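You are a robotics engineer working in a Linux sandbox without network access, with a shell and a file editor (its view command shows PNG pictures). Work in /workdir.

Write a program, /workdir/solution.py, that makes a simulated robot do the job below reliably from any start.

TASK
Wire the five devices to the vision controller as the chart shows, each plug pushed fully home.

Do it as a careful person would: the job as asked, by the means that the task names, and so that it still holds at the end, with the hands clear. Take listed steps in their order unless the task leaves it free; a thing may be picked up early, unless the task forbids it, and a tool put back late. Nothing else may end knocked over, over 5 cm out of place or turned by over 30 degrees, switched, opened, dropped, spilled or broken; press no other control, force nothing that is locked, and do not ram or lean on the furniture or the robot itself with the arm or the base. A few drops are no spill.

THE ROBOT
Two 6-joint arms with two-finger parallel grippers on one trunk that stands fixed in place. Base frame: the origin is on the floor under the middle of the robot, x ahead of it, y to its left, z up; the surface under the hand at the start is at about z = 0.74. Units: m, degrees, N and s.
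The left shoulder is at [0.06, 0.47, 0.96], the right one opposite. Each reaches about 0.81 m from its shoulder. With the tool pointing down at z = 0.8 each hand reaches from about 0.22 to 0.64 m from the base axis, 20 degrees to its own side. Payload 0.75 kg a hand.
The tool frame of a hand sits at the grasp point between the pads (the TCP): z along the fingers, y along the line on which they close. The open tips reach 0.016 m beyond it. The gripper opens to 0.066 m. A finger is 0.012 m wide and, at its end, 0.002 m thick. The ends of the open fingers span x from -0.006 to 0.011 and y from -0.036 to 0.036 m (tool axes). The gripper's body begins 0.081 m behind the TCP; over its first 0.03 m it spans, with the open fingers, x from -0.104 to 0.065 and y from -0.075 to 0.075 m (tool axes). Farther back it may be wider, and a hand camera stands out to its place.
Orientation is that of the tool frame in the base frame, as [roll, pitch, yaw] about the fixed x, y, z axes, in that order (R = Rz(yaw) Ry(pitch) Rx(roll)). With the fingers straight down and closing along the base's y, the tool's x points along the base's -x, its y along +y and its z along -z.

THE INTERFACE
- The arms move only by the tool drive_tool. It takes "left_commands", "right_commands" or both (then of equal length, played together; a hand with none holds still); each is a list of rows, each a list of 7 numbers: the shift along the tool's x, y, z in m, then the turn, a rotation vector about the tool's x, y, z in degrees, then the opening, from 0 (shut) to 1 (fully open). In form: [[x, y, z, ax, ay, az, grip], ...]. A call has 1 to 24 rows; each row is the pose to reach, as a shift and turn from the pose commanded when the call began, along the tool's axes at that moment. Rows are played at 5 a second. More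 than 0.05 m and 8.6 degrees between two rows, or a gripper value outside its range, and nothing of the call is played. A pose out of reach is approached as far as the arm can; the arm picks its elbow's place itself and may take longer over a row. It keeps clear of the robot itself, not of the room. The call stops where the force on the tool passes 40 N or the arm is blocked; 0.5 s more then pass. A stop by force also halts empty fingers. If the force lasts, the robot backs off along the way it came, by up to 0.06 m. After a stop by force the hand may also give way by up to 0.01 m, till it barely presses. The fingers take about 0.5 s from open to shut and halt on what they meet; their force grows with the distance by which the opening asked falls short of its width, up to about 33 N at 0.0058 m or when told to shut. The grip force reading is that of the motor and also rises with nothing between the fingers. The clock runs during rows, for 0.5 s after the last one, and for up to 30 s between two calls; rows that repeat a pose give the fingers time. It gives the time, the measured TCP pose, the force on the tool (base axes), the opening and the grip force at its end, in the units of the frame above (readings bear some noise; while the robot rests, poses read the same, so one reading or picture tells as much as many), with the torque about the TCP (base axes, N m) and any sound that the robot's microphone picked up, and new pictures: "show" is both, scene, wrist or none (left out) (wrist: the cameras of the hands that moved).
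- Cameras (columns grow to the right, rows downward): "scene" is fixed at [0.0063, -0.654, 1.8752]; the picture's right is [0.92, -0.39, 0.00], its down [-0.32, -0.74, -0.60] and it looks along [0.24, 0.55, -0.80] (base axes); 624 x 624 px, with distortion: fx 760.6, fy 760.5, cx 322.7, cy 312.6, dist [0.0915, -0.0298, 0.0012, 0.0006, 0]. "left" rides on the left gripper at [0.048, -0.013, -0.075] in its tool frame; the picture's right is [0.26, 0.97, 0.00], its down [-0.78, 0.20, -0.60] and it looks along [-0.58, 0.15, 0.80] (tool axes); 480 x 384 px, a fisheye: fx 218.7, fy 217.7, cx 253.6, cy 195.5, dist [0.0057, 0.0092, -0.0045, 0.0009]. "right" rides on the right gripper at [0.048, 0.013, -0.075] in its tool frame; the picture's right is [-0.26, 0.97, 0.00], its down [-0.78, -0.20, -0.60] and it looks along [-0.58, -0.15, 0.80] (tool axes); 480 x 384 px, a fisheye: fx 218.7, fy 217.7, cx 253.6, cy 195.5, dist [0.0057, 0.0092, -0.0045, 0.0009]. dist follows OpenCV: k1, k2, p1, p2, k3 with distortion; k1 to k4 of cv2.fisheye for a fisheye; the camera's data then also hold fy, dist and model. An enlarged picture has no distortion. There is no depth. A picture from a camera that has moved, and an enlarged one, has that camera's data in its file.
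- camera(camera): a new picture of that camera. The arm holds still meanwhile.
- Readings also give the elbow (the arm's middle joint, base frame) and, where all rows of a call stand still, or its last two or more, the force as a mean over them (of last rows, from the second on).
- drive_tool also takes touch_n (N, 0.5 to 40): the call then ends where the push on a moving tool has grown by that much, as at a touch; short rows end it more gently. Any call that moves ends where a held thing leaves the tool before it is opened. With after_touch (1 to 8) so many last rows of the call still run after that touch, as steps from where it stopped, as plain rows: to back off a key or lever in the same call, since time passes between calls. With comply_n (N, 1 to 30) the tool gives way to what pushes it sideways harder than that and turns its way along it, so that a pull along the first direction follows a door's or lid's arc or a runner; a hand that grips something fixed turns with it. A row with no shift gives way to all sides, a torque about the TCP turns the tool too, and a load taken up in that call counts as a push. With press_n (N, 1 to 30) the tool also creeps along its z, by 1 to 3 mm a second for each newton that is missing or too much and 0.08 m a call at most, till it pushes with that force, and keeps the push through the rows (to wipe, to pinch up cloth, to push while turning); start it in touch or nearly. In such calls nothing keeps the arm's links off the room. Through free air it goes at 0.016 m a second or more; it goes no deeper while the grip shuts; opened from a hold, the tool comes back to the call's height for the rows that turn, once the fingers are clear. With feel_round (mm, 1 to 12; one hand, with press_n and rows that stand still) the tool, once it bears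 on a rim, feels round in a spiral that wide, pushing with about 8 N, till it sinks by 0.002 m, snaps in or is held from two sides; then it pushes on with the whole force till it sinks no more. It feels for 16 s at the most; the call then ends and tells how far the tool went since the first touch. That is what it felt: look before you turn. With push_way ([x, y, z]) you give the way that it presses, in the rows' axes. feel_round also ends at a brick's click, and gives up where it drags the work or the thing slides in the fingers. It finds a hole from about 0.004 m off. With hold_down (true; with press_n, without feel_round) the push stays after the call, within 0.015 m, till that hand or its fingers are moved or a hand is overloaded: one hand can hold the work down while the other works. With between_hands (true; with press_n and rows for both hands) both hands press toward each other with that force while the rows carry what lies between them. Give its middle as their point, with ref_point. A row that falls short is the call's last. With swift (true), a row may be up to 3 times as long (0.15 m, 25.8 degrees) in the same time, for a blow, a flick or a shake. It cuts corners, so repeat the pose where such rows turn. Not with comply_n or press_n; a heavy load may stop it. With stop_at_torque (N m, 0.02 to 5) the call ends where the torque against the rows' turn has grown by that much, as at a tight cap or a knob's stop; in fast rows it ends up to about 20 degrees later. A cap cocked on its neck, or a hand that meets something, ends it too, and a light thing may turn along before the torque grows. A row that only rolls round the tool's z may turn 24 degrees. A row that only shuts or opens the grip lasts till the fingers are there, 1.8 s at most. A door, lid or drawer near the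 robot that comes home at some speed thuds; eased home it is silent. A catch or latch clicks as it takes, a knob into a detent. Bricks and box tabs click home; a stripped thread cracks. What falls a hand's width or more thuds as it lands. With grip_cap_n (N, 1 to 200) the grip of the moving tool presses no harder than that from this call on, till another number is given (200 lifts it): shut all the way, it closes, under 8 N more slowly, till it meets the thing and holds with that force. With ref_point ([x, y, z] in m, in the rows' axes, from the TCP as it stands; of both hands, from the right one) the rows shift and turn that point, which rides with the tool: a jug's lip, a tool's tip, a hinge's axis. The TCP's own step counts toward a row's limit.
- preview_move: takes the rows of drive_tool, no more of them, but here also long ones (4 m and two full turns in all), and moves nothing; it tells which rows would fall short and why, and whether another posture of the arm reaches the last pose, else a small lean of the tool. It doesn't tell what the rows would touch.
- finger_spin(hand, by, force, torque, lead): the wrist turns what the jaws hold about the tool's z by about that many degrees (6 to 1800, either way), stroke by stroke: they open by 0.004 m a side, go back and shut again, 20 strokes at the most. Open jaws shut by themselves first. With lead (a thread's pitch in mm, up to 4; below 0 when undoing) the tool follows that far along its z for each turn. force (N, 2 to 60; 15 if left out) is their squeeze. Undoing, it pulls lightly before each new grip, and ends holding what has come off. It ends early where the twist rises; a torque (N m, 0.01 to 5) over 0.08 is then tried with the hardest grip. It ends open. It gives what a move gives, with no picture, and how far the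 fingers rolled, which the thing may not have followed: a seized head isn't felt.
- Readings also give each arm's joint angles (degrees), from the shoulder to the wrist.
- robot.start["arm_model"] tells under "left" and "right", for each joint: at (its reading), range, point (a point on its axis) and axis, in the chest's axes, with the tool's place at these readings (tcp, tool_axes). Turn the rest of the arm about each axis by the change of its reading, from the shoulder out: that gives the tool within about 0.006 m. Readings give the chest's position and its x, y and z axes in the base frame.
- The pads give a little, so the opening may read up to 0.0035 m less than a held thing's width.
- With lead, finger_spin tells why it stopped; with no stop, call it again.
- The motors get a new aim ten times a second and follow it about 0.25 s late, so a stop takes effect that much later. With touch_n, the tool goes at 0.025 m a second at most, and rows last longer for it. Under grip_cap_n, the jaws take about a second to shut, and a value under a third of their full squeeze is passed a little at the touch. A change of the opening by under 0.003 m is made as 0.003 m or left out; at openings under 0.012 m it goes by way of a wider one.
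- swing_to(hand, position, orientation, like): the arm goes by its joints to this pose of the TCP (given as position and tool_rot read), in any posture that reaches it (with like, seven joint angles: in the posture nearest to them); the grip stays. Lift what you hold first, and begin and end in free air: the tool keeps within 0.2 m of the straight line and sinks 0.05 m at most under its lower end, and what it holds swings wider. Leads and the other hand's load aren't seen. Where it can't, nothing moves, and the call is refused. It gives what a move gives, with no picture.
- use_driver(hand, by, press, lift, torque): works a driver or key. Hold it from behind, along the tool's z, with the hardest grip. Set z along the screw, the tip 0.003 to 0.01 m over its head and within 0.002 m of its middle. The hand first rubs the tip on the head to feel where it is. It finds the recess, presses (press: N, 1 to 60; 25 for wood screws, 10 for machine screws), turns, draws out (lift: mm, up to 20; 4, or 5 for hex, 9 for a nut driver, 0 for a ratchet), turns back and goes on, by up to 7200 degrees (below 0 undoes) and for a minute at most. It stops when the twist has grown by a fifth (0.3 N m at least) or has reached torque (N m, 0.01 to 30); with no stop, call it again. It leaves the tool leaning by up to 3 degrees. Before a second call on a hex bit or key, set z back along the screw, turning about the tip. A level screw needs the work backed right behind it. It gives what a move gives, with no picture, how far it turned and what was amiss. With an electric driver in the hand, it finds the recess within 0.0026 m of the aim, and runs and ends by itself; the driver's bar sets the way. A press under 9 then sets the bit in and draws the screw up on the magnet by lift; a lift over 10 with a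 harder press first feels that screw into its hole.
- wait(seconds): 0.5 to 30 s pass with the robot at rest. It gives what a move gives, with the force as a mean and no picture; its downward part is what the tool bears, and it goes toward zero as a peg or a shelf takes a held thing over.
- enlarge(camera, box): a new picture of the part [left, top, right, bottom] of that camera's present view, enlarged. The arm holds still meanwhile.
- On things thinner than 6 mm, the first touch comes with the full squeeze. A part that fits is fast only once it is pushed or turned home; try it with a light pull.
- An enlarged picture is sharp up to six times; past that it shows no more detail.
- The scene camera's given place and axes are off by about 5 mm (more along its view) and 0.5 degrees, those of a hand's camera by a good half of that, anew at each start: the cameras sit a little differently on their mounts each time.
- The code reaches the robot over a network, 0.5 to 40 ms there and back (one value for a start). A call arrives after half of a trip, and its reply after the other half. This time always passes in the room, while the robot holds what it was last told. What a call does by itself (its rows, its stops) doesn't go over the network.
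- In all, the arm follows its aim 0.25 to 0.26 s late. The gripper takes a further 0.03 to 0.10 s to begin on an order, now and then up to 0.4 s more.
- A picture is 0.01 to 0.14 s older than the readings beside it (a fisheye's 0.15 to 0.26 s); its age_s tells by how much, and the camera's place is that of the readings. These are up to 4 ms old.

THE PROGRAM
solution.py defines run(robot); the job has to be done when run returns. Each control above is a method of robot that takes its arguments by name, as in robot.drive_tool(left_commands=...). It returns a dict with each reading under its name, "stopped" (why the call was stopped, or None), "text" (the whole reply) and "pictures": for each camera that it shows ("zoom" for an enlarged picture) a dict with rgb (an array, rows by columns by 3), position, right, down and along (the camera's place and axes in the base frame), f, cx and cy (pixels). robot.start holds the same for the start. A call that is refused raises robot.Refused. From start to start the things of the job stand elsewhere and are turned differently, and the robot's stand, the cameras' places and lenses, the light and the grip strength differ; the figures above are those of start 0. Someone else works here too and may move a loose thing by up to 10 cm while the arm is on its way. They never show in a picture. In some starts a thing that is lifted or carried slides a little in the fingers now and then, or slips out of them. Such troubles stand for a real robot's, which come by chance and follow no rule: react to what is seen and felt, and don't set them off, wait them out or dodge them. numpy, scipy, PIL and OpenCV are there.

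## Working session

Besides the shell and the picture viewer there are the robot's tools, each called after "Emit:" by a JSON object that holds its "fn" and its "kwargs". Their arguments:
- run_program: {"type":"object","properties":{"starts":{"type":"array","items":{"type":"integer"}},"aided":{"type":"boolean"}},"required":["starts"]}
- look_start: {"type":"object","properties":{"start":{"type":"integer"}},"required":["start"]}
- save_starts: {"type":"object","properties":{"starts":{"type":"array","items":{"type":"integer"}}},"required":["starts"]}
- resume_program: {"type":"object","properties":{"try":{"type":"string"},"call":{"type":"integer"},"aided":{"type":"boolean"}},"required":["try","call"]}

Start 0 reads:
time: 0.0
left_position: [0.4203, 0.3138, 1.0665]
left_tool_rot: [179.6, -0.7, 179.9]
left_contact_force: [0.2, 0.2, 0.4]
left_wrist_torque: [0.0, -0.05, 0.0]
left_width: 0.0659
left_gripper_force: 0.2
left_joint angles: [23.5, 7.1, 0.0, 79.9, -0.1, 93.9, 23.3]
left_elbow: [0.148, 0.4321, 1.2499]
right_position: [0.283, -0.0539, 1.0641]
right_tool_rot: [-179.2, -0.4, -179.8]
right_contact_force: [0.5, 0.3, 1.3]
right_wrist_torque: [-0.02, 0.0, 0.01]
right_width: 0.0659
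right_gripper_force: 0.2
right_joint angles: [61.8, 25.0, 0.0, 54.0, 0.0, 101.9, 61.5]
right_elbow: [0.1452, -0.311, 1.2069]
chest position: [0.0001, 0.0001, 0.9599]
chest axes: [[1.0, -0.0002, 0.0], [0.0002, 1.0, 0.0], [0.0, 0.0, 1.0]]
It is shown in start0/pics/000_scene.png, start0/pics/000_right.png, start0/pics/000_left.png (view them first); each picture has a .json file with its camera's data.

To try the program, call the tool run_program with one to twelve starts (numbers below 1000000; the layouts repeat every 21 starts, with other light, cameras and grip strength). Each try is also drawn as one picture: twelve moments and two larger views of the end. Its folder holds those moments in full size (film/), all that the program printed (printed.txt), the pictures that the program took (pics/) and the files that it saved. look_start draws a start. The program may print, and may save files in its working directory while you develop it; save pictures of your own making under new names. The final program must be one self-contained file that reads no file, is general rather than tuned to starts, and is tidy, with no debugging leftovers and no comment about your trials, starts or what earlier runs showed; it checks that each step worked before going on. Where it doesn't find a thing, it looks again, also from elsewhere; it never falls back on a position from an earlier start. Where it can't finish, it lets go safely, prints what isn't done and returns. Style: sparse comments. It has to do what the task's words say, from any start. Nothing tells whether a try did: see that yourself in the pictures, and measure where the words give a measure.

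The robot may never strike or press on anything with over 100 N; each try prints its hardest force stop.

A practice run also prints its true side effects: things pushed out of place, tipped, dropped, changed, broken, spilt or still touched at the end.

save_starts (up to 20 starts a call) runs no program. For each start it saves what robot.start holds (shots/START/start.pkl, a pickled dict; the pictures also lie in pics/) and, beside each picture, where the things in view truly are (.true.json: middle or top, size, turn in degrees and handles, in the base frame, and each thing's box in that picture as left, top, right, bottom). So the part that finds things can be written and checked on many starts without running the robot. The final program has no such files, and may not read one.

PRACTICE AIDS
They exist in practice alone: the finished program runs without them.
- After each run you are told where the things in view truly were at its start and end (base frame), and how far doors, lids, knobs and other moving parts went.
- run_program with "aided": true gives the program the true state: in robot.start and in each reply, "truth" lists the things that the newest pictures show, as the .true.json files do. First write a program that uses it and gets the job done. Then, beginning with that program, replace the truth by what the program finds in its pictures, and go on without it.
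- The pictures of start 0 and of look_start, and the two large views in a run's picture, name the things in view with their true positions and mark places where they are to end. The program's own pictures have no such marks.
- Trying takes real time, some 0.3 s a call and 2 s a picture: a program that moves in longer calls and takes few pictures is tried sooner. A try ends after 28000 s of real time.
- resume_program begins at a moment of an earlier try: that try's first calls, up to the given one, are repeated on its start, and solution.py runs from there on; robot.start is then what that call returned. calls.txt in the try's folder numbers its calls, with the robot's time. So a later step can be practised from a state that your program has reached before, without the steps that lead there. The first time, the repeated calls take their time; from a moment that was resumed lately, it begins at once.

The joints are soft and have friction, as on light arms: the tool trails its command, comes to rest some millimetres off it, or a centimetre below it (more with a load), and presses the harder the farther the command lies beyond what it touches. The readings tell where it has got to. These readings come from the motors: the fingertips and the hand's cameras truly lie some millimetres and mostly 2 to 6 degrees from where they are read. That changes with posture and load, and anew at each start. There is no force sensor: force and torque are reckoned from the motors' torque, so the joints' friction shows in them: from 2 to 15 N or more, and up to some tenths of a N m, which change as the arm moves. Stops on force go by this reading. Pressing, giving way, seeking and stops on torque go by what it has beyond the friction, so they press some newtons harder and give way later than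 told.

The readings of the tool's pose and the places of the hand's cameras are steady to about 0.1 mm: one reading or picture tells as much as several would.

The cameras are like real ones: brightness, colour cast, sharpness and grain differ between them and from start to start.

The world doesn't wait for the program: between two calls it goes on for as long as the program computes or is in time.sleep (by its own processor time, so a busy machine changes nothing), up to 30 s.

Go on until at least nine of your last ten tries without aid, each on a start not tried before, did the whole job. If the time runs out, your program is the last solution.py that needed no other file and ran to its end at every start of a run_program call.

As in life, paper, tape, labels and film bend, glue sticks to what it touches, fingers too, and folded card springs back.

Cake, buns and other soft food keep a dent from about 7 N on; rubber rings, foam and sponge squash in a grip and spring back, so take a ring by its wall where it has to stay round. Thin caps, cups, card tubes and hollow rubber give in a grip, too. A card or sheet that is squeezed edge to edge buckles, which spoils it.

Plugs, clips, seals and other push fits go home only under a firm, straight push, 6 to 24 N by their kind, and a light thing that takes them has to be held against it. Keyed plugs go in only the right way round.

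```bash
cd /workdir; ls -laR . | head -50; cat start0/pics/*.json; nproc; free -g; python3 -c "import cv2, scipy, numpy; print(cv2.__version__, scipy.__version__, numpy.__version__)"
```

```text
.:
total 16
drwxr-xr-x  4 agent agent 4096 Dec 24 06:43 .
drwxr-xr-x 22 root  root  4096 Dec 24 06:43 ..
drwxr-xr-x  2 agent agent 4096 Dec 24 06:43 pics
drwxr-xr-x  3 agent agent 4096 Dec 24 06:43 start0

./pics:
total 8
drwxr-xr-x 2 agent agent 4096 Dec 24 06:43 .
drwxr-xr-x 4 agent agent 4096 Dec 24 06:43 ..

./start0:
total 12
drwxr-xr-x 3 agent agent 4096 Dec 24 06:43 .
drwxr-xr-x 4 agent agent 4096 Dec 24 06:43 ..
drwxr-xr-x 2 agent agent 4096 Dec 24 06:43 pics

./start0/pics:
total 1100
drwxr-xr-x 2 agent agent   4096 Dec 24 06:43 .
drwxr-xr-x 3 agent agent   4096 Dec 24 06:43 ..
-rw-r--r-- 1 agent agent    272 Jan  1  1970 000_left.json
-rw-r--r-- 1 agent agent 253965 Jan  1  1970 000_left.png
-rw-r--r-- 1 agent agent    277 Jan  1  1970 000_right.json
-rw-r--r-- 1 agent agent 243409 Jan  1  1970 000_right.png
-rw-r--r-- 1 agent agent    275 Jan  1  1970 000_scene.json
-rw-r--r-- 1 agent agent 600774 Jan  1  1970 000_scene.png
{"position": [0.374, 0.3003, 1.141], "right": [-0.2541, 0.9672, 0.0087], "down": [0.7833, 0.2004, 0.5884], "along": [0.5674, 0.1563, -0.8085], "f": 218.7, "cx": 253.6, "cy": 195.5, "fy": 217.7, "dist": [0.0057, 0.0092, -0.0045, 0.0009], "model": "fisheye", "age_s": 0.195}{"position": [0.2352, -0.0395, 1.1403], "right": [0.2514, 0.9677, -0.0167], "down": [0.7807, -0.1926, 0.5946], "along": [0.5722, -0.1625, -0.8039], "f": 218.7, "cx": 253.6, "cy": 195.5, "fy": 217.7, "dist": [0.0057, 0.0092, -0.0045, 0.0009], "model": "fisheye", "age_s": 0.204}{"position": [0.0063, -0.654, 1.8752], "right": [0.9189, -0.3944, 0.0], "down": [-0.3164, -0.7372, -0.597],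 "along": [0.2355, 0.5486, -0.8022], "f": 760.6, "cx": 322.7, "cy": 312.6, "fy": 760.5, "dist": [0.0915, -0.0298, 0.0012, 0.0006, 0], "model": "radial", "age_s": 0.029}2
               total        used        free      shared  buff/cache   available
Mem:               3           0           3           0           0           3
Swap:              0           0           0
4.12.0 1.16.1 2.3.5
```

View /workdir/start0/pics/000_scene.png

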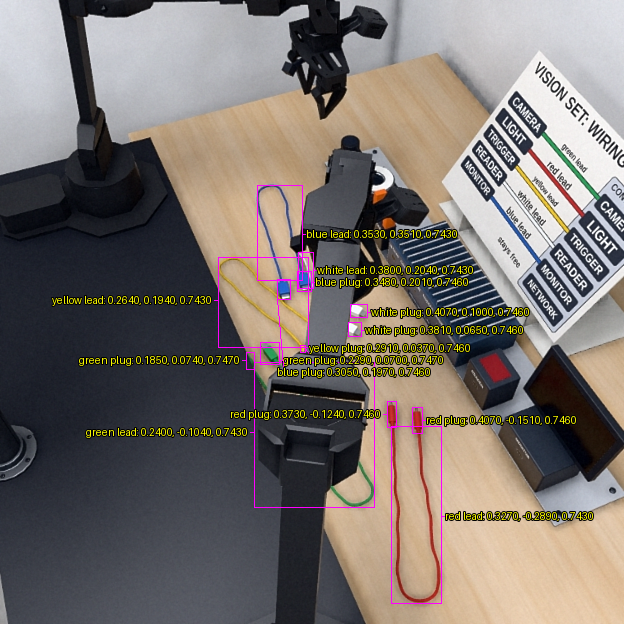

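View /workdir/start0/pics/000_right.png

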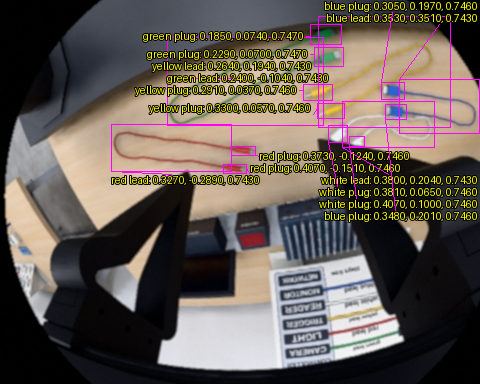

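View /workdir/start0/pics/000_left.png

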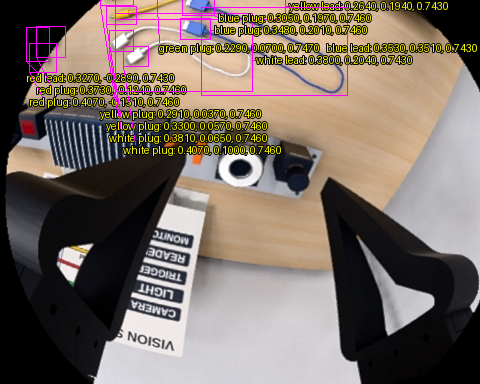

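Emit:
{"fn": "save_starts", "kwargs": {"starts": [0,1,2,3,4,5,6,7,8,9,10,11,12,13,14,15,16,17,18,19]}}

```text
shots/0: start.pkl, pics/000_scene.true.json, pics/000_right.true.json, pics/000_left.true.json
shots/1: start.pkl, pics/000_scene.true.json, pics/000_right.true.json, pics/000_left.true.json
shots/2: start.pkl, pics/000_scene.true.json, pics/000_right.true.json, pics/000_left.true.json
shots/3: start.pkl, pics/000_scene.true.json, pics/000_right.true.json, pics/000_left.true.json
shots/4: start.pkl, pics/000_scene.true.json, pics/000_right.true.json, pics/000_left.true.json
shots/5: start.pkl, pics/000_scene.true.json, pics/000_right.true.json, pics/000_left.true.json
shots/6: start.pkl, pics/000_scene.true.json, pics/000_right.true.json, pics/000_left.true.json
shots/7: start.pkl, pics/000_scene.true.json, pics/000_right.true.json, pics/000_left.true.json
shots/8: start.pkl, pics/000_scene.true.json, pics/000_right.true.json, pics/000_left.true.json
shots/9: start.pkl, pics/000_scene.true.json, pics/000_right.true.json, pics/000_left.true.json
shots/10: start.pkl, pics/000_scene.true.json, pics/000_right.true.json, pics/000_left.true.json
shots/11: start.pkl, pics/000_scene.true.json, pics/000_right.true.json, pics/000_left.true.json
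shots/12: start.pkl, pics/000_scene.true.json, pics/000_right.true.json, pics/000_left.true.json
shots/13: start.pkl, pics/000_scene.true.json, pics/000_right.true.json, pics/000_left.true.json
shots/14: start.pkl, pics/000_scene.true.json, pics/000_right.true.json, pics/000_left.true.json
shots/15: start.pkl, pics/000_scene.true.json, pics/000_right.true.json, pics/000_left.true.json
shots/16: start.pkl, pics/000_scene.true.json, pics/000_right.true.json, pics/000_left.true.json
shots/17: start.pkl, pics/000_scene.true.json, pics/000_right.true.json, pics/000_left.true.json
shots/18: start.pkl, pics/000_scene.true.json, pics/000_right.true.json, pics/000_left.true.json
shots/19: start.pkl, pics/000_scene.true.json, pics/000_right.true.json, pics/000_left.true.json
```

Emit:
{"fn": "look_start", "kwargs": {"start": 1}}

```text
time: 0.0
left_position: [0.3111, 0.1683, 1.1106]
left_tool_rot: [179.4, -0.4, -180.0]
left_contact_force: [-0.2, -1.0, -0.9]
left_wrist_torque: [-0.08, 0.03, 0.0]
left_width: 0.0661
left_gripper_force: 0.1
left_joint angles: [50.3, 8.2, 0.0, 69.9, -0.1, 102.7, 50.2]
left_elbow: [0.1249, 0.392, 1.2481]
right_position: [0.3394, -0.0951, 1.0267]
right_tool_rot: [-179.3, -0.6, -179.8]
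right_contact_force: [0.2, -0.1, 0.8]
right_wrist_torque: [0.01, 0.0, 0.01]
right_width: 0.0661
right_gripper_force: 0.0
right_joint angles: [53.3, 22.8, 0.0, 64.8, 0.1, 93.4, 53.0]
right_elbow: [0.162, -0.333, 1.2142]
chest position: [-0.0001, -0.0001, 0.9601]
chest axes: [[1.0, 0.0, 0.0], [0.0, 1.0, 0.0], [0.0, 0.0, 1.0]]
pictures: runs/002_start1/pics/000_scene.png, runs/002_start1/pics/000_right.png, runs/002_start1/pics/000_left.png
```

```bash
cd /workdir; ls . shots/0 shots/0/pics runs runs/*; cat shots/0/pics/000_scene.true.json; python3 -c "
import pickle
d=pickle.load(open('shots/0/start.pkl','rb'))
for k,v in d.items():
    if k=='pictures':
        for c,p in v.items():
            print(c,{a:(b.shape if hasattr(b,'shape') else b) for a,b in p.items()})
    else: print(k,':',v)
"
```

```text
.:
pics
runs
shots
start0

runs:
002_start1

runs/002_start1:
pics

shots/0:
pics
start.pkl

shots/0/pics:
000_left.json
000_left.png
000_left.true.json
000_right.json
000_right.png
000_right.true.json
000_scene.json
000_scene.png
000_scene.true.json
{"time_s": 0.0, "things": [{"name": "green lead", "centre": [0.24, -0.104, 0.743], "corners": [[0.283, -0.237, 0.742], [0.233, 0.048, 0.747], [0.189, 0.052, 0.747], [0.244, -0.238, 0.742]], "top_z": 0.747, "box": [254, 362, 374, 507]}, {"name": "green plug", "centre": [0.185, 0.074, 0.747], "size": [0.015, 0.014, 0.049], "yaw": 11.0, "tilt": 90, "foot_top_z": [0.74, 0.754], "box": [246, 352, 254, 369]}, {"name": "green plug", "centre": [0.229, 0.07, 0.747], "size": [0.015, 0.014, 0.049], "yaw": 11.0, "tilt": 90, "foot_top_z": [0.74, 0.754], "box": [260, 342, 279, 364]}, {"name": "red lead", "centre": [0.327, -0.289, 0.743], "corners": [[0.399, -0.171, 0.746], [0.365, -0.144, 0.746], [0.26, -0.391, 0.742], [0.3, -0.408, 0.742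]], "top_z": 0.747, "box": [391, 426, 441, 603]}, {"name": "red plug", "centre": [0.373, -0.124, 0.746], "size": [0.013, 0.013, 0.048], "yaw": -23.0, "tilt": 90, "foot_top_z": [0.74, 0.753], "box": [387, 401, 396, 427]}, {"name": "red plug", "centre": [0.407, -0.151, 0.746], "size": [0.013, 0.013, 0.048], "yaw": -23.0, "tilt": 90, "foot_top_z": [0.74, 0.753], "box": [412, 407, 422, 433]}, {"name": "yellow lead", "centre": [0.264, 0.194, 0.743], "corners": [[0.326, 0.08, 0.746], [0.247, 0.309, 0.742], [0.212, 0.3, 0.742], [0.287, 0.061, 0.746]], "top_z": 0.747, "box": [218, 257, 308, 347]}, {"name": "yellow plug", "centre": [0.291, 0.037, 0.746], "size": [0.013, 0.013, 0.052], "yaw": -170.0, "tilt": 90, "foot_top_z": [0.74, 0.753], "box": [300, 345, 305, 352]}, {"name": "yellow plug", "centre": [0.33, 0.057, 0.746], "size": [0.013, 0.013, 0.052], "yaw": -170.0, "tilt": 90, "foot_top_z": [0.74, 0.753]}, {"name": "white lead", "centre": [0.38, 0.204, 0.743], "corners": [[0.412, 0.297, 0.742], [0.379, 0.298, 0.742], [0.369, 0.082, 0.746], [0.369, 0.082, 0.746]], "top_z": 0.746, "box": [298, 252, 313, 288]}, {"name": "white plug", "centre": [0.381, 0.065, 0.746], "size": [0.018, 0.012, 0.045], "yaw": -143.0, "tilt": 90, "foot_top_z": [0.74, 0.752], "box": [348, 322, 361, 336]}, {"name": "white plug", "centre": [0.407, 0.1, 0.746], "size": [0.018, 0.012, 0.045], "yaw": -143.0, "tilt": 90, "foot_top_z": [0.74, 0.752], "box": [350, 304, 367, 317]}, {"name": "blue lead", "centre": [0.353, 0.351, 0.743], "corners": [[0.396, 0.461, 0.742], [0.358, 0.468, 0.742], [0.308, 0.217, 0.746], [0.352, 0.221, 0.746]], "top_z": 0.746, "box": [257, 185, 302, 280]}, {"name": "blue plug", "centre": [0.305, 0.197, 0.746], "size": [0.021, 0.012, 0.045], "yaw": 170.0, "tilt": 90, "foot_top_z": [0.74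, 0.752], "box": [277, 279, 290, 299]}, {"name": "blue plug", "centre": [0.348, 0.201, 0.746], "size": [0.021, 0.012, 0.045], "yaw": 170.0, "tilt": 90, "foot_top_z": [0.74, 0.752], "box": [297, 271, 311, 291]}]}stopped : None
text : time: 0.0
left_position: [0.4203, 0.3138, 1.0665]
left_tool_rot: [179.6, -0.7, 179.9]
left_contact_force: [0.2, 0.2, 0.4]
left_wrist_torque: [0.0, -0.05, 0.0]
left_width: 0.0659
left_gripper_force: 0.2
left_joint angles: [23.5, 7.1, 0.0, 79.9, -0.1, 93.9, 23.3]
left_elbow: [0.148, 0.4321, 1.2499]
right_position: [0.283, -0.0539, 1.0641]
right_tool_rot: [-179.2, -0.4, -179.8]
right_contact_force: [0.5, 0.3, 1.3]
right_wrist_torque: [-0.02, 0.0, 0.01]
right_width: 0.0659
right_gripper_force: 0.2
right_joint angles: [61.8, 25.0, 0.0, 54.0, 0.0, 101.9, 61.5]
right_elbow: [0.1452, -0.311, 1.2069]
chest position: [0.0001, 0.0001, 0.9599]
chest axes: [[1.0, -0.0002, 0.0], [0.0002, 1.0, 0.0], [0.0, 0.0, 1.0]]
time : 0.0
left_position : [0.4203, 0.3138, 1.0665]
left_tool_rot : [179.6, -0.7, 179.9]
left_contact_force : [0.2, 0.2, 0.4]
left_wrist_torque : [0.0, -0.05, 0.0]
left_width : 0.0659
left_gripper_force : 0.2
left_joint angles : [23.5, 7.1, 0.0, 79.9, -0.1, 93.9, 23.3]
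left_elbow : [0.148, 0.4321, 1.2499]
right_position : [0.283, -0.0539, 1.0641]
right_tool_rot : [-179.2, -0.4, -179.8]
right_contact_force : [0.5, 0.3, 1.3]
right_wrist_torque : [-0.02, 0.0, 0.01]
right_width : 0.0659
right_gripper_force : 0.2
right_joint angles : [61.8, 25.0, 0.0, 54.0, 0.0, 101.9, 61.5]
right_elbow : [0.1452, -0.311, 1.2069]
chest position : [0.0001, 0.0001, 0.9599]
chest axes : [[1.0, -0.0002, 0.0], [0.0002, 1.0, 0.0], [0.0, 0.0, 1.0]]
scene {'position': (3,), 'right': (3,), 'down': (3,), 'along': (3,), 'f': 760.6, 'cx': 322.7, 'cy': 312.6, 'fy': 760.5, 'dist': (5,), 'model': 'radial', 'age_s': 0.029, 'rgb': (624, 624, 3)}
right {'position': (3,), 'right': (3,), 'down': (3,), 'along': (3,), 'f': 218.7, 'cx': 253.6, 'cy': 195.5, 'fy': 217.7, 'dist': (4,), 'model': 'fisheye', 'age_s': 0.204, 'rgb': (384, 480, 3)}
left {'position': (3,), 'right': (3,), 'down': (3,), 'along': (3,), 'f': 218.7, 'cx': 253.6, 'cy': 195.5, 'fy': 217.7, 'dist': (4,), 'model': 'fisheye', 'age_s': 0.195, 'rgb': (384, 480, 3)}
arm_model : {'left': {'at': [23.5, 7.09, 0.01, 79.94, -0.07, 93.86, 23.32], 'range': [[-175.0, 175.0], [-104.0, 70.0], [0.0, 0.0], [2.0, 178.0], [-175.0, 175.0], [-105.0, 126.0], [-175.0, 175.0]], 'point': [[0.06, 0.47, -0.048], [0.06, 0.47, 0.0], [0.06, 0.47, 0.0], [0.1482, 0.4317, 0.2904], [0.3313, 0.352, 0.3007], [0.4229, 0.3122, 0.3059], [0.4215, 0.313, 0.2012]], 'axis': [[0.0, 0.0, -1.0], [0.3987, 0.9171, 0.0], [0.0, 0.0, 0.0], [0.3987, 0.9171, 0.0], [-0.9158, 0.3982, -0.0519], [0.3987, 0.9171, 0.0012], [0.0137, -0.0073, 0.9999]], 'slides': [False, False, False, False, False, False, False], 'tcp': [0.4203, 0.3137, 0.1062], 'tool_axes': [[-0.9999, 0.0022, 0.0129], [0.0023, 1.0, 0.0073], [-0.0129, 0.0073, -0.9999]]}, 'right': {'at': [61.81, 24.99, 0.0, 54.04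, 0.01, 101.92, 61.51], 'range': [[-175.0, 175.0], [-104.0, 70.0], [0.0, 0.0], [2.0, 178.0], [-175.0, 175.0], [-105.0, 126.0], [-175.0, 175.0]], 'point': [[0.06, -0.47, -0.0481], [0.06, -0.47, 0.0], [0.06, -0.47, 0.0], [0.1454, -0.3107, 0.2468], [0.2381, -0.1377, 0.2848], [0.2845, -0.0511, 0.3038], [0.2836, -0.0526, 0.1991]], 'axis': [[0.0, 0.0, 1.0], [-0.8814, 0.4724, 0.0], [0.0, 0.0, 0.0], [-0.8814, 0.4724, 0.0], [0.4637, 0.8653, 0.1903], [-0.8814, 0.4723, 0.0002], [-0.008, -0.0145, -0.9999]], 'slides': [False, False, False, False, False, False, False], 'tcp': [0.283, -0.054, 0.1041], 'tool_axes': [[-1.0, -0.0044, 0.0072], [-0.0045, 0.9999, -0.0145], [-0.0072, -0.0145, -0.9999]]}}
```

View /workdir/runs/002_start1/pics/000_scene.png

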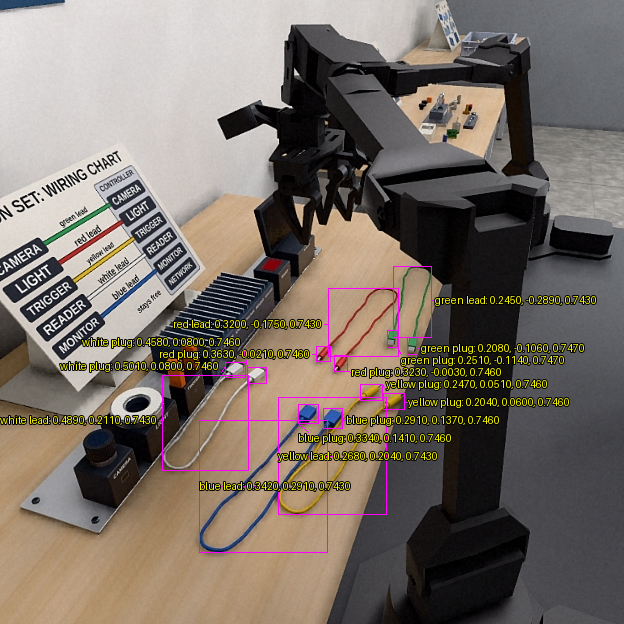

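```bash
cd /workdir; mkdir -p dev view; cat > dev/mont.py <<'E'
import pickle, numpy as np, cv2, json
S=[pickle.load(open(f'shots/{i}/start.pkl','rb')) for i in range(20)]
for k in range(5):
    ims=[S[i]['pictures']['scene']['rgb'] for i in range(4*k,4*k+4)]
    ims=[cv2.resize(i,(624,624)) for i in ims]
    m=np.vstack([np.hstack(ims[:2]),np.hstack(ims[2:])])
    cv2.imwrite(f'view/scenes{k}.png',m[...,::-1])
for i,s in enumerate(S):
    p=s['pictures']['scene']; r=s['pictures']['right']
    print(i,p['rgb'].shape,np.round(p['position'],2),np.round(p['along'],2),p['f'],r['rgb'].shape,r['f'],r['cx'],r['cy'],r['model'],s['left_position'],s['right_position'],s['chest position'], s['arm_model']['left']['point'][1])
E
python3 dev/mont.py
```

```text
0 (624, 624, 3) [ 0.01 -0.65  1.88] [ 0.24  0.55 -0.8 ] 760.6 (384, 480, 3) 218.7 253.6 195.5 fisheye [0.4203, 0.3138, 1.0665] [0.283, -0.0539, 1.0641] [0.0001, 0.0001, 0.9599] [0.06, 0.47, 0.0]
1 (624, 624, 3) [0.08 0.78 1.41] [ 0.28 -0.78 -0.56] 558.4 (384, 480, 3) 218.7 253.6 195.5 fisheye [0.3111, 0.1683, 1.1106] [0.3394, -0.0951, 1.0267] [-0.0001, -0.0001, 0.9601] [0.06, 0.47, 0.0]
2 (624, 624, 3) [ 0.33 -0.55  1.55] [ 0.04  0.66 -0.75] 591.5 (384, 480, 3) 218.7 253.6 195.5 fisheye [0.4092, 0.3764, 1.0607] [0.2865, -0.0311, 1.0504] [0.0001, 0.0001, 0.9602] [0.06, 0.47, 0.0]
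3 (624, 624, 3) [0.28 0.72 1.47] [ 0.11 -0.72 -0.68] 582.6 (384, 480, 3) 218.7 253.6 195.5 fisheye [0.3211, 0.1476, 1.0539] [0.3255, -0.1353, 0.9879] [0.0002, 0.0001, 0.96] [0.06, 0.47, 0.0]
4 (624, 624, 3) [ 0.21 -0.73  1.41] [ 0.17  0.79 -0.59] 463.2 (384, 480, 3) 218.7 253.6 195.5 fisheye [0.3686, 0.1961, 1.0135] [0.3413, -0.0842, 0.9867] [0.0001, 0.0, 0.9601] [0.06, 0.47, 0.0]
5 (624, 624, 3) [0.14 0.69 1.57] [ 0.18 -0.68 -0.71] 647.4 (384, 480, 3) 218.7 253.6 195.5 fisheye [0.26, 0.1254, 1.0949] [0.3283, -0.1269, 0.9873] [-0.0002, 0.0002, 0.96] [0.06, 0.47, 0.0]
6 (624, 624, 3) [0.05 0.81 1.38] [ 0.33 -0.79 -0.52] 549.0 (384, 480, 3) 218.7 253.6 195.5 fisheye [0.3242, 0.1391, 1.0488] [0.3366, -0.1043, 0.9874] [0.0001, 0.0001, 0.96] [0.06, 0.47, 0.0]
7 (624, 624, 3) [0.23 0.72 1.5 ] [ 0.18 -0.71 -0.68] 539.2 (384, 480, 3) 218.7 253.6 195.5 fisheye [0.3129, 0.1638, 1.0467] [0.325, -0.1372, 1.0503] [-0.0001, 0.0001, 0.96] [0.06, 0.47, 0.0]
8 (624, 624, 3) [ 0.35 -0.77  1.37] [ 0.05  0.81 -0.58] 534.8 (384, 480, 3) 218.7 253.6 195.5 fisheye [0.3604, 0.2108, 1.0497] [0.3291, -0.1262, 0.9874] [-0.0, 0.0001, 0.9599] [0.06, 0.47, 0.0]
9 (624, 624, 3) [ 0.06 -1.09  2.15] [ 0.18  0.62 -0.76] 842.1 (384, 480, 3) 218.7 253.6 195.5 fisheye [0.3167, 0.1569, 1.0307] [0.3433, -0.0793, 0.9868] [0.0001, -0.0001, 0.96] [0.06, 0.47, 0.0]
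10 (624, 624, 3) [-0.    0.43  1.65] [ 0.32 -0.45 -0.83] 551.0 (384, 480, 3) 218.7 253.6 195.5 fisheye [0.3534, 0.2231, 1.0711] [0.342, -0.0851, 1.0231] [0.0002, -0.0001, 0.9599] [0.06, 0.47, 0.0]
11 (624, 624, 3) [0.35 0.81 1.37] [-0.05 -0.82 -0.57] 482.7 (384, 480, 3) 218.7 253.6 195.5 fisheye [0.3568, 0.2168, 1.0654] [0.3318, -0.1194, 1.047] [0.0001, 0.0001, 0.9599] [0.06, 0.47, 0.0]
12 (624, 624, 3) [ 0.12 -0.65  1.51] [ 0.25  0.65 -0.72] 500.3 (384, 480, 3) 218.7 253.6 195.5 fisheye [0.2633, 0.1199, 1.0864] [0.2701, -0.1013, 1.0642] [-0.0001, 0.0, 0.9599] [0.06, 0.47, 0.0]
13 (624, 624, 3) [ 0.29 -0.73  1.44] [ 0.1   0.75 -0.66] 620.9 (384, 480, 3) 218.7 253.6 195.5 fisheye [0.3042, 0.18, 1.0737] [0.2809, -0.0641, 1.0569] [0.0002, -0.0001, 0.96] [0.06, 0.47, 0.0]
14 (624, 624, 3) [0.28 0.82 1.42] [ 0.15 -0.8  -0.59] 697.1 (384, 480, 3) 218.7 253.6 195.5 fisheye [0.2631, 0.1189, 1.0776] [0.3265, -0.1338, 1.0403] [-0.0002, 0.0002, 0.96] [0.06, 0.47, 0.0]
15 (624, 624, 3) [-0.02  0.81  1.41] [ 0.39 -0.73 -0.56] 524.6 (384, 480, 3) 218.7 253.6 195.5 fisheye [0.3341, 0.2509, 1.0874] [0.3462, -0.0626, 0.9863] [-0.0001, -0.0, 0.9601] [0.06, 0.47, 0.0]
16 (624, 624, 3) [0.16 0.82 1.42] [ 0.18 -0.8  -0.57] 556.1 (384, 480, 3) 218.7 253.6 195.5 fisheye [0.3211, 0.1465, 1.0495] [0.328, -0.1291, 1.0419] [0.0, 0.0, 0.9599] [0.06, 0.47, 0.0]
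17 (624, 624, 3) [ 0.28 -0.61  1.58] [ 0.08  0.64 -0.77] 483.8 (384, 480, 3) 218.7 253.6 195.5 fisheye [0.3479, 0.2305, 1.023] [0.341, -0.0872, 1.0346] [-0.0, -0.0, 0.96] [0.06, 0.47, 0.0]
18 (624, 624, 3) [-0.21  0.48  1.54] [ 0.54 -0.52 -0.67] 526.9 (384, 480, 3) 218.7 253.6 195.5 fisheye [0.3835, 0.1641, 0.9876] [0.3379, -0.1022, 1.0453] [0.0, 0.0, 0.96] [0.06, 0.47, 0.0]
19 (624, 624, 3) [0.26 0.57 1.63] [ 0.12 -0.55 -0.83] 539.3 (384, 480, 3) 218.7 253.6 195.5 fisheye [0.3109, 0.1682, 1.0597] [0.3233, -0.1411, 1.0199] [0.0001, 0.0001, 0.9599] [0.06, 0.47, 0.0]
```

View /workdir/view/scenes0.png

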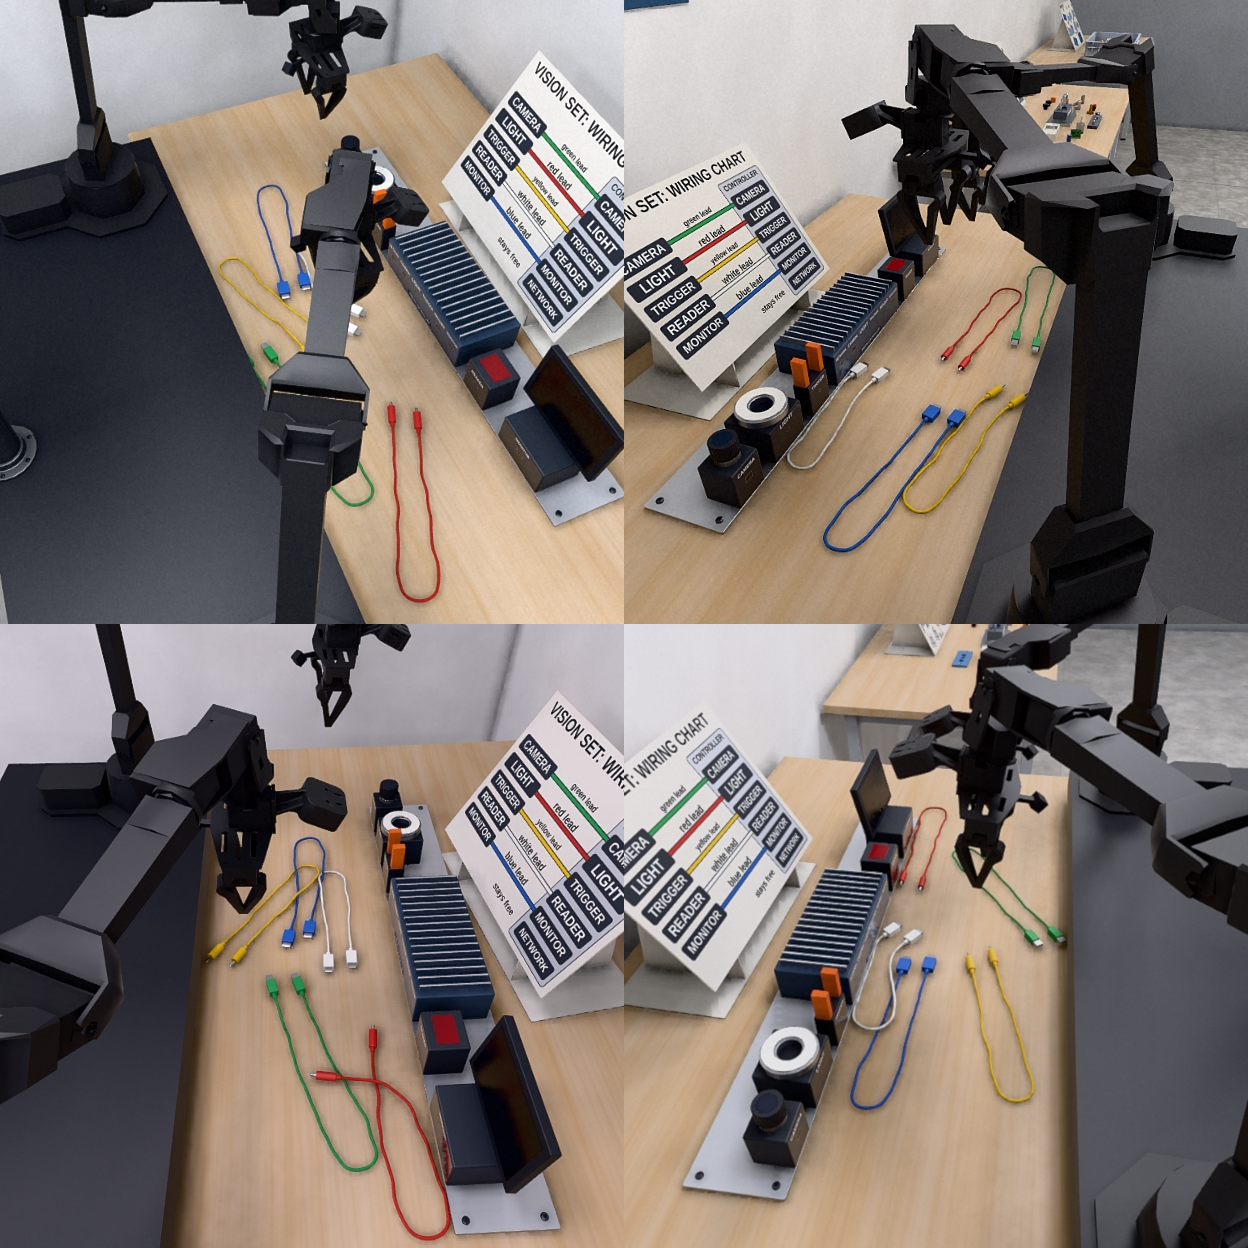

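View /workdir/view/scenes1.png

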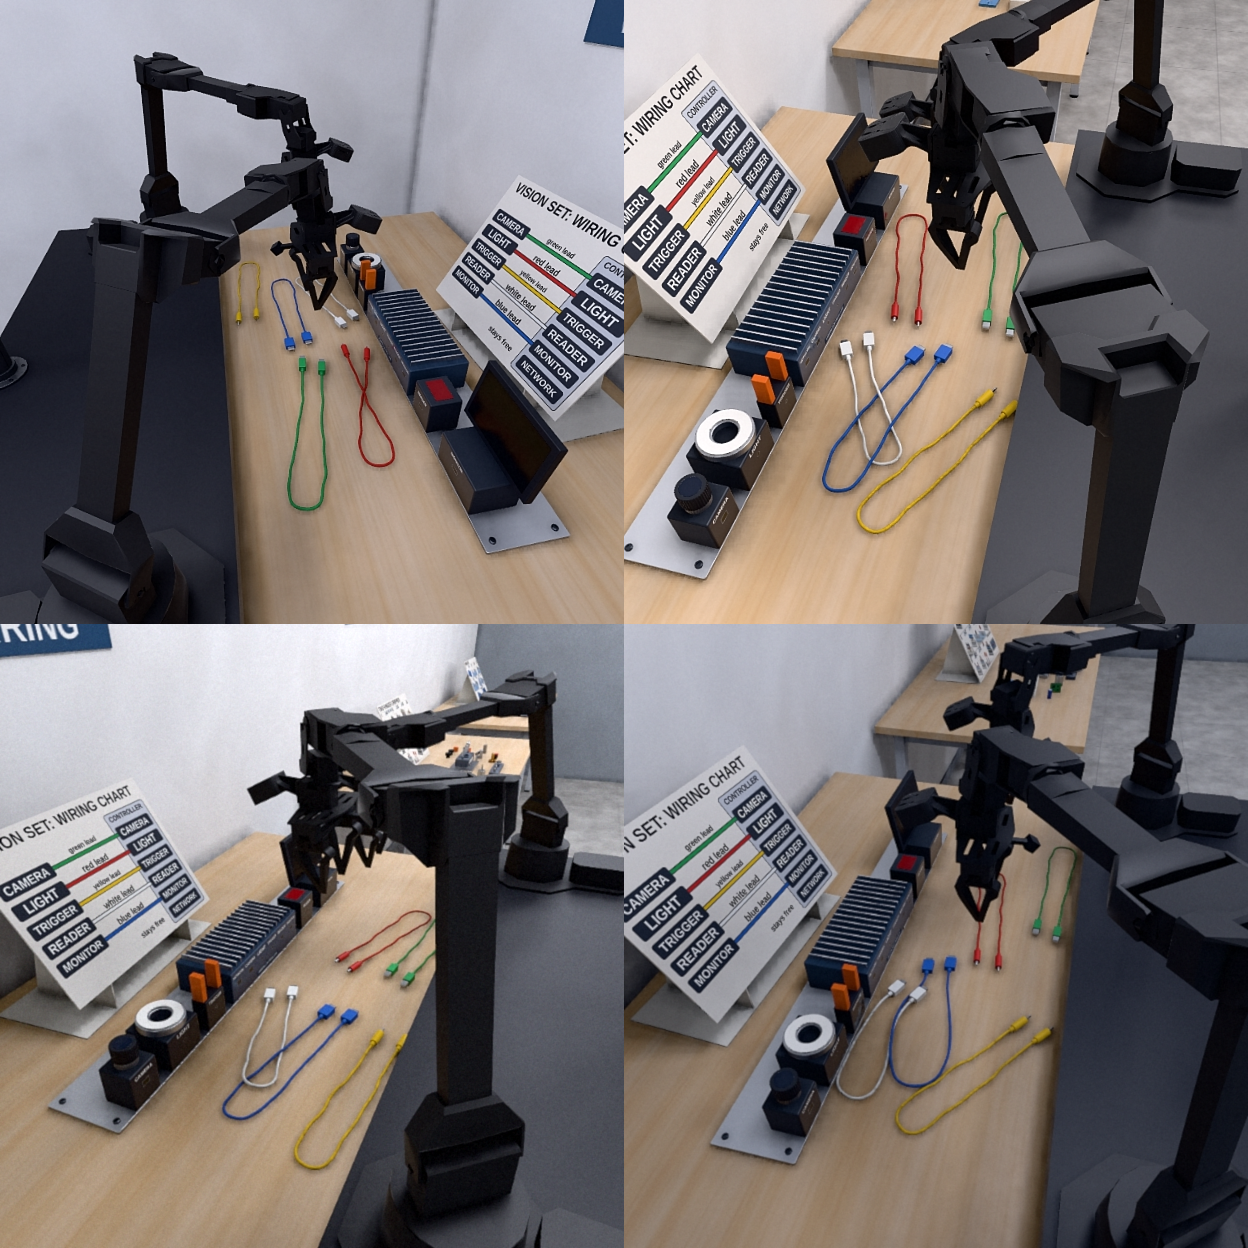

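```bash
cd /workdir; cat > dev/mont2.py <<'E'
import pickle, numpy as np, cv2, json
S=[pickle.load(open(f'shots/{i}/start.pkl','rb')) for i in range(20)]
ims=[cv2.resize(S[i]['pictures']['scene']['rgb'],(480,480),interpolation=cv2.INTER_AREA) for i in range(8,20)]
m=np.vstack([np.hstack(ims[4*k:4*k+4]) for k in range(3)])
cv2.imwrite('view/scenes_b.png',m[...,::-1])
names=set()
for i in range(20):
    T={}
    for c in ('scene','left','right'):
        for t in json.load(open(f'shots/{i}/pics/000_{c}.true.json'))['things']:
            names.add(t['name'])
            if 'plug' in t['name']: T[(t['name'],tuple(t['centre']))]=t
    print(i,' | '.join(f"{k[0][0]} {k[1][0]:.2f},{k[1][1]:.2f},{k[1][2]:.3f} y{t['yaw']:.0f} t{t['tilt']}" for k,t in sorted(T.items())))
print(names)
E
python3 dev/mont2.py
```

```text
0 b 0.30,0.20,0.746 y170 t90 | b 0.35,0.20,0.746 y170 t90 | g 0.18,0.07,0.747 y11 t90 | g 0.23,0.07,0.747 y11 t90 | r 0.37,-0.12,0.746 y-23 t90 | r 0.41,-0.15,0.746 y-23 t90 | w 0.38,0.07,0.746 y-143 t90 | w 0.41,0.10,0.746 y-143 t90 | y 0.29,0.04,0.746 y-170 t90 | y 0.33,0.06,0.746 y-170 t90
1 b 0.29,0.14,0.746 y169 t90 | b 0.33,0.14,0.746 y169 t90 | g 0.21,-0.11,0.747 y5 t90 | g 0.25,-0.11,0.747 y5 t90 | r 0.32,-0.00,0.746 y-8 t90 | r 0.36,-0.02,0.746 y-8 t90 | w 0.46,0.08,0.746 y164 t90 | w 0.50,0.08,0.746 y164 t90 | y 0.20,0.06,0.746 y153 t90 | y 0.25,0.05,0.746 y153 t90
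2 b 0.33,0.16,0.746 y166 t90 | b 0.36,0.18,0.746 y168 t90 | g 0.29,0.05,0.747 y13 t90 | g 0.34,0.05,0.747 y16 t90 | r 0.37,-0.12,0.747 y-100 t90 | r 0.45,-0.06,0.747 y173 t94 | w 0.39,0.10,0.746 y176 t90 | w 0.43,0.10,0.746 y178 t90 | y 0.20,0.13,0.746 y145 t90 | y 0.24,0.12,0.746 y148 t90
3 b 0.41,0.03,0.746 y176 t90 | b 0.45,0.03,0.746 y176 t90 | g 0.19,-0.08,0.747 y36 t90 | g 0.24,-0.07,0.747 y36 t90 | r 0.46,-0.20,0.746 y0 t90 | r 0.51,-0.21,0.746 y0 t90 | w 0.45,-0.04,0.746 y146 t90 | w 0.49,-0.05,0.746 y146 t90 | y 0.30,-0.01,0.746 y-163 t90 | y 0.34,0.01,0.746 y-163 t90
4 b 0.32,0.08,0.746 y-179 t90 | b 0.36,0.09,0.746 y-179 t90 | g 0.33,0.00,0.747 y-10 t90 | g 0.37,-0.02,0.747 y-12 t90 | r 0.43,0.03,0.746 y180 t90 | r 0.48,0.00,0.747 y163 t92 | w 0.45,0.13,0.746 y-163 t90 | w 0.48,0.15,0.746 y-163 t90 | y 0.21,0.20,0.746 y174 t90 | y 0.26,0.20,0.746 y174 t90
5 b 0.32,0.01,0.746 y166 t90 | b 0.36,0.03,0.746 y159 t90 | g 0.22,-0.08,0.747 y6 t90 | g 0.27,-0.08,0.747 y6 t90 | r 0.38,-0.06,0.746 y14 t90 | r 0.43,-0.06,0.746 y14 t90 | w 0.45,0.01,0.746 y-158 t90 | w 0.48,0.04,0.746 y-149 t90 | y 0.19,0.09,0.746 y150 t90 | y 0.23,0.08,0.746 y150 t90
6 b 0.31,0.08,0.746 y168 t90 | b 0.35,0.09,0.746 y168 t90 | g 0.24,-0.07,0.747 y-10 t90 | g 0.28,-0.09,0.747 y-10 t90 | r 0.35,-0.07,0.746 y-18 t90 | r 0.39,-0.09,0.746 y-18 t90 | w 0.43,0.06,0.746 y-163 t90 | w 0.47,0.08,0.746 y-163 t90 | y 0.20,0.11,0.746 y173 t90 | y 0.24,0.12,0.746 y173 t90
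7 b 0.40,0.01,0.746 y-174 t90 | b 0.44,0.03,0.746 y-174 t90 | g 0.21,-0.12,0.747 y-2 t90 | g 0.25,-0.13,0.747 y-2 t90 | r 0.31,-0.01,0.746 y9 t90 | r 0.35,-0.02,0.746 y9 t90 | w 0.44,0.10,0.746 y156 t90 | w 0.48,0.10,0.746 y156 t90 | y 0.20,0.14,0.746 y143 t90 | y 0.24,0.12,0.746 y143 t90
8 b 0.28,0.06,0.746 y-173 t90 | b 0.32,0.08,0.746 y-165 t90 | g 0.21,-0.08,0.747 y22 t90 | g 0.26,-0.08,0.747 y22 t90 | r 0.37,-0.15,0.746 y-12 t90 | r 0.40,-0.16,0.746 y-13 t90 | w 0.44,0.05,0.746 y-153 t89 | w 0.47,0.08,0.746 y-150 t89 | y 0.31,-0.01,0.746 y143 t90 | y 0.35,-0.02,0.746 y143 t90
9 b 0.32,0.13,0.746 y-163 t90 | b 0.36,0.15,0.746 y-163 t90 | g 0.25,-0.13,0.747 y15 t90 | g 0.29,-0.13,0.747 y15 t90 | r 0.37,-0.21,0.746 y26 t90 | r 0.41,-0.20,0.746 y26 t90 | w 0.45,0.09,0.746 y157 t90 | w 0.49,0.08,0.746 y157 t90 | y 0.32,0.01,0.746 y156 t90 | y 0.37,0.01,0.746 y156 t90
10 b 0.30,0.14,0.746 y162 t90 | b 0.35,0.14,0.746 y162 t90 | g 0.25,-0.16,0.747 y24 t90 | g 0.29,-0.15,0.747 y24 t90 | r 0.37,-0.22,0.747 y-36 t89 | r 0.41,-0.23,0.747 y-24 t88 | w 0.45,0.01,0.746 y-163 t90 | w 0.49,0.03,0.746 y-163 t90 | y 0.29,0.00,0.746 y157 t90 | y 0.33,-0.00,0.746 y157 t90
11 b 0.24,0.01,0.746 y176 t90 | b 0.28,0.02,0.746 y178 t90 | g 0.19,-0.09,0.747 y17 t90 | g 0.23,-0.09,0.747 y17 t90 | r 0.45,-0.14,0.746 y23 t90 | r 0.49,-0.14,0.746 y23 t90 | w 0.40,0.11,0.747 y-144 t88 | w 0.43,0.14,0.746 y-145 t90 | y 0.35,0.02,0.746 y-166 t90 | y 0.39,0.03,0.746 y-168 t90
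12 b 0.32,0.14,0.746 y-159 t90 | b 0.36,0.16,0.746 y-159 t90 | g 0.27,-0.07,0.747 y-15 t90 | g 0.30,-0.09,0.747 y-15 t90 | r 0.41,-0.19,0.746 y-17 t90 | r 0.45,-0.21,0.746 y-17 t90 | w 0.44,-0.03,0.746 y-163 t90 | w 0.47,-0.00,0.746 y-163 t90 | y 0.33,-0.02,0.746 y-153 t90 | y 0.36,0.01,0.746 y-153 t90
13 b 0.32,0.16,0.746 y-174 t90 | b 0.36,0.17,0.746 y-174 t90 | g 0.22,-0.14,0.747 y9 t90 | g 0.26,-0.15,0.747 y9 t90 | r 0.40,-0.15,0.746 y16 t90 | r 0.44,-0.15,0.746 y16 t90 | w 0.41,-0.01,0.746 y175 t90 | w 0.45,-0.01,0.746 y175 t90 | y 0.23,0.15,0.746 y-170 t90 | y 0.27,0.17,0.746 y-170 t90
14 b 0.34,0.06,0.746 y148 t90 | b 0.39,0.05,0.746 y148 t90 | g 0.25,-0.09,0.747 y39 t90 | g 0.29,-0.07,0.747 y39 t90 | r 0.43,0.05,0.746 y-11 t90 | r 0.47,0.03,0.746 y-9 t90 | w 0.44,0.16,0.746 y-179 t90 | w 0.49,0.17,0.746 y-179 t90 | y 0.23,0.15,0.746 y167 t90 | y 0.28,0.16,0.746 y167 t90
15 b 0.29,0.12,0.746 y160 t90 | b 0.33,0.12,0.746 y163 t90 | g 0.26,-0.02,0.747 y-8 t90 | g 0.30,-0.04,0.747 y-12 t90 | r 0.41,-0.06,0.746 y-35 t90 | r 0.43,-0.10,0.746 y-36 t90 | w 0.43,0.07,0.746 y-160 t90 | w 0.46,0.09,0.746 y-161 t90 | y 0.34,0.03,0.746 y-174 t90 | y 0.38,0.05,0.746 y-173 t90
16 b 0.29,0.01,0.746 y-176 t90 | b 0.33,0.03,0.746 y-172 t90 | g 0.36,-0.07,0.747 y36 t90 | g 0.41,-0.06,0.747 y36 t90 | r 0.39,-0.22,0.747 y29 t91 | r 0.43,-0.21,0.746 y29 t90 | w 0.45,0.05,0.746 y157 t90 | w 0.49,0.04,0.746 y157 t90 | y 0.20,0.07,0.746 y171 t90 | y 0.25,0.05,0.747 y170 t89
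17 b 0.28,0.09,0.747 y162 t87 | b 0.32,0.08,0.746 y159 t89 | g 0.23,-0.08,0.747 y33 t90 | g 0.27,-0.07,0.747 y33 t90 | r 0.43,-0.13,0.746 y20 t90 | r 0.48,-0.13,0.746 y20 t90 | w 0.35,0.01,0.746 y-172 t90 | w 0.39,0.03,0.746 y-170 t90 | y 0.22,0.01,0.746 y154 t90 | y 0.27,0.00,0.748 y150 t82
18 b 0.28,0.04,0.746 y163 t90 | b 0.32,0.07,0.746 y160 t89 | g 0.20,-0.09,0.747 y14 t90 | g 0.24,-0.09,0.747 y15 t90 | r 0.35,-0.10,0.746 y-8 t90 | r 0.39,-0.12,0.746 y-8 t90 | w 0.38,0.04,0.746 y-173 t90 | w 0.42,0.06,0.746 y-170 t90 | y 0.19,0.03,0.746 y162 t90 | y 0.23,0.02,0.746 y162 t90
19 b 0.27,-0.02,0.746 y142 t90 | b 0.31,-0.03,0.746 y142 t90 | g 0.23,-0.17,0.747 y21 t90 | g 0.27,-0.16,0.747 y21 t90 | r 0.41,-0.17,0.746 y4 t90 | r 0.45,-0.18,0.746 y4 t90 | w 0.46,0.20,0.746 y-168 t90 | w 0.50,0.22,0.746 y-168 t90 | y 0.32,0.21,0.746 y171 t90 | y 0.36,0.21,0.746 y171 t90
{'blue plug', 'red lead', 'white lead', 'green lead', 'yellow lead', 'wiring chart', 'green plug', 'red plug', 'white plug', 'blue lead', 'yellow plug'}
```

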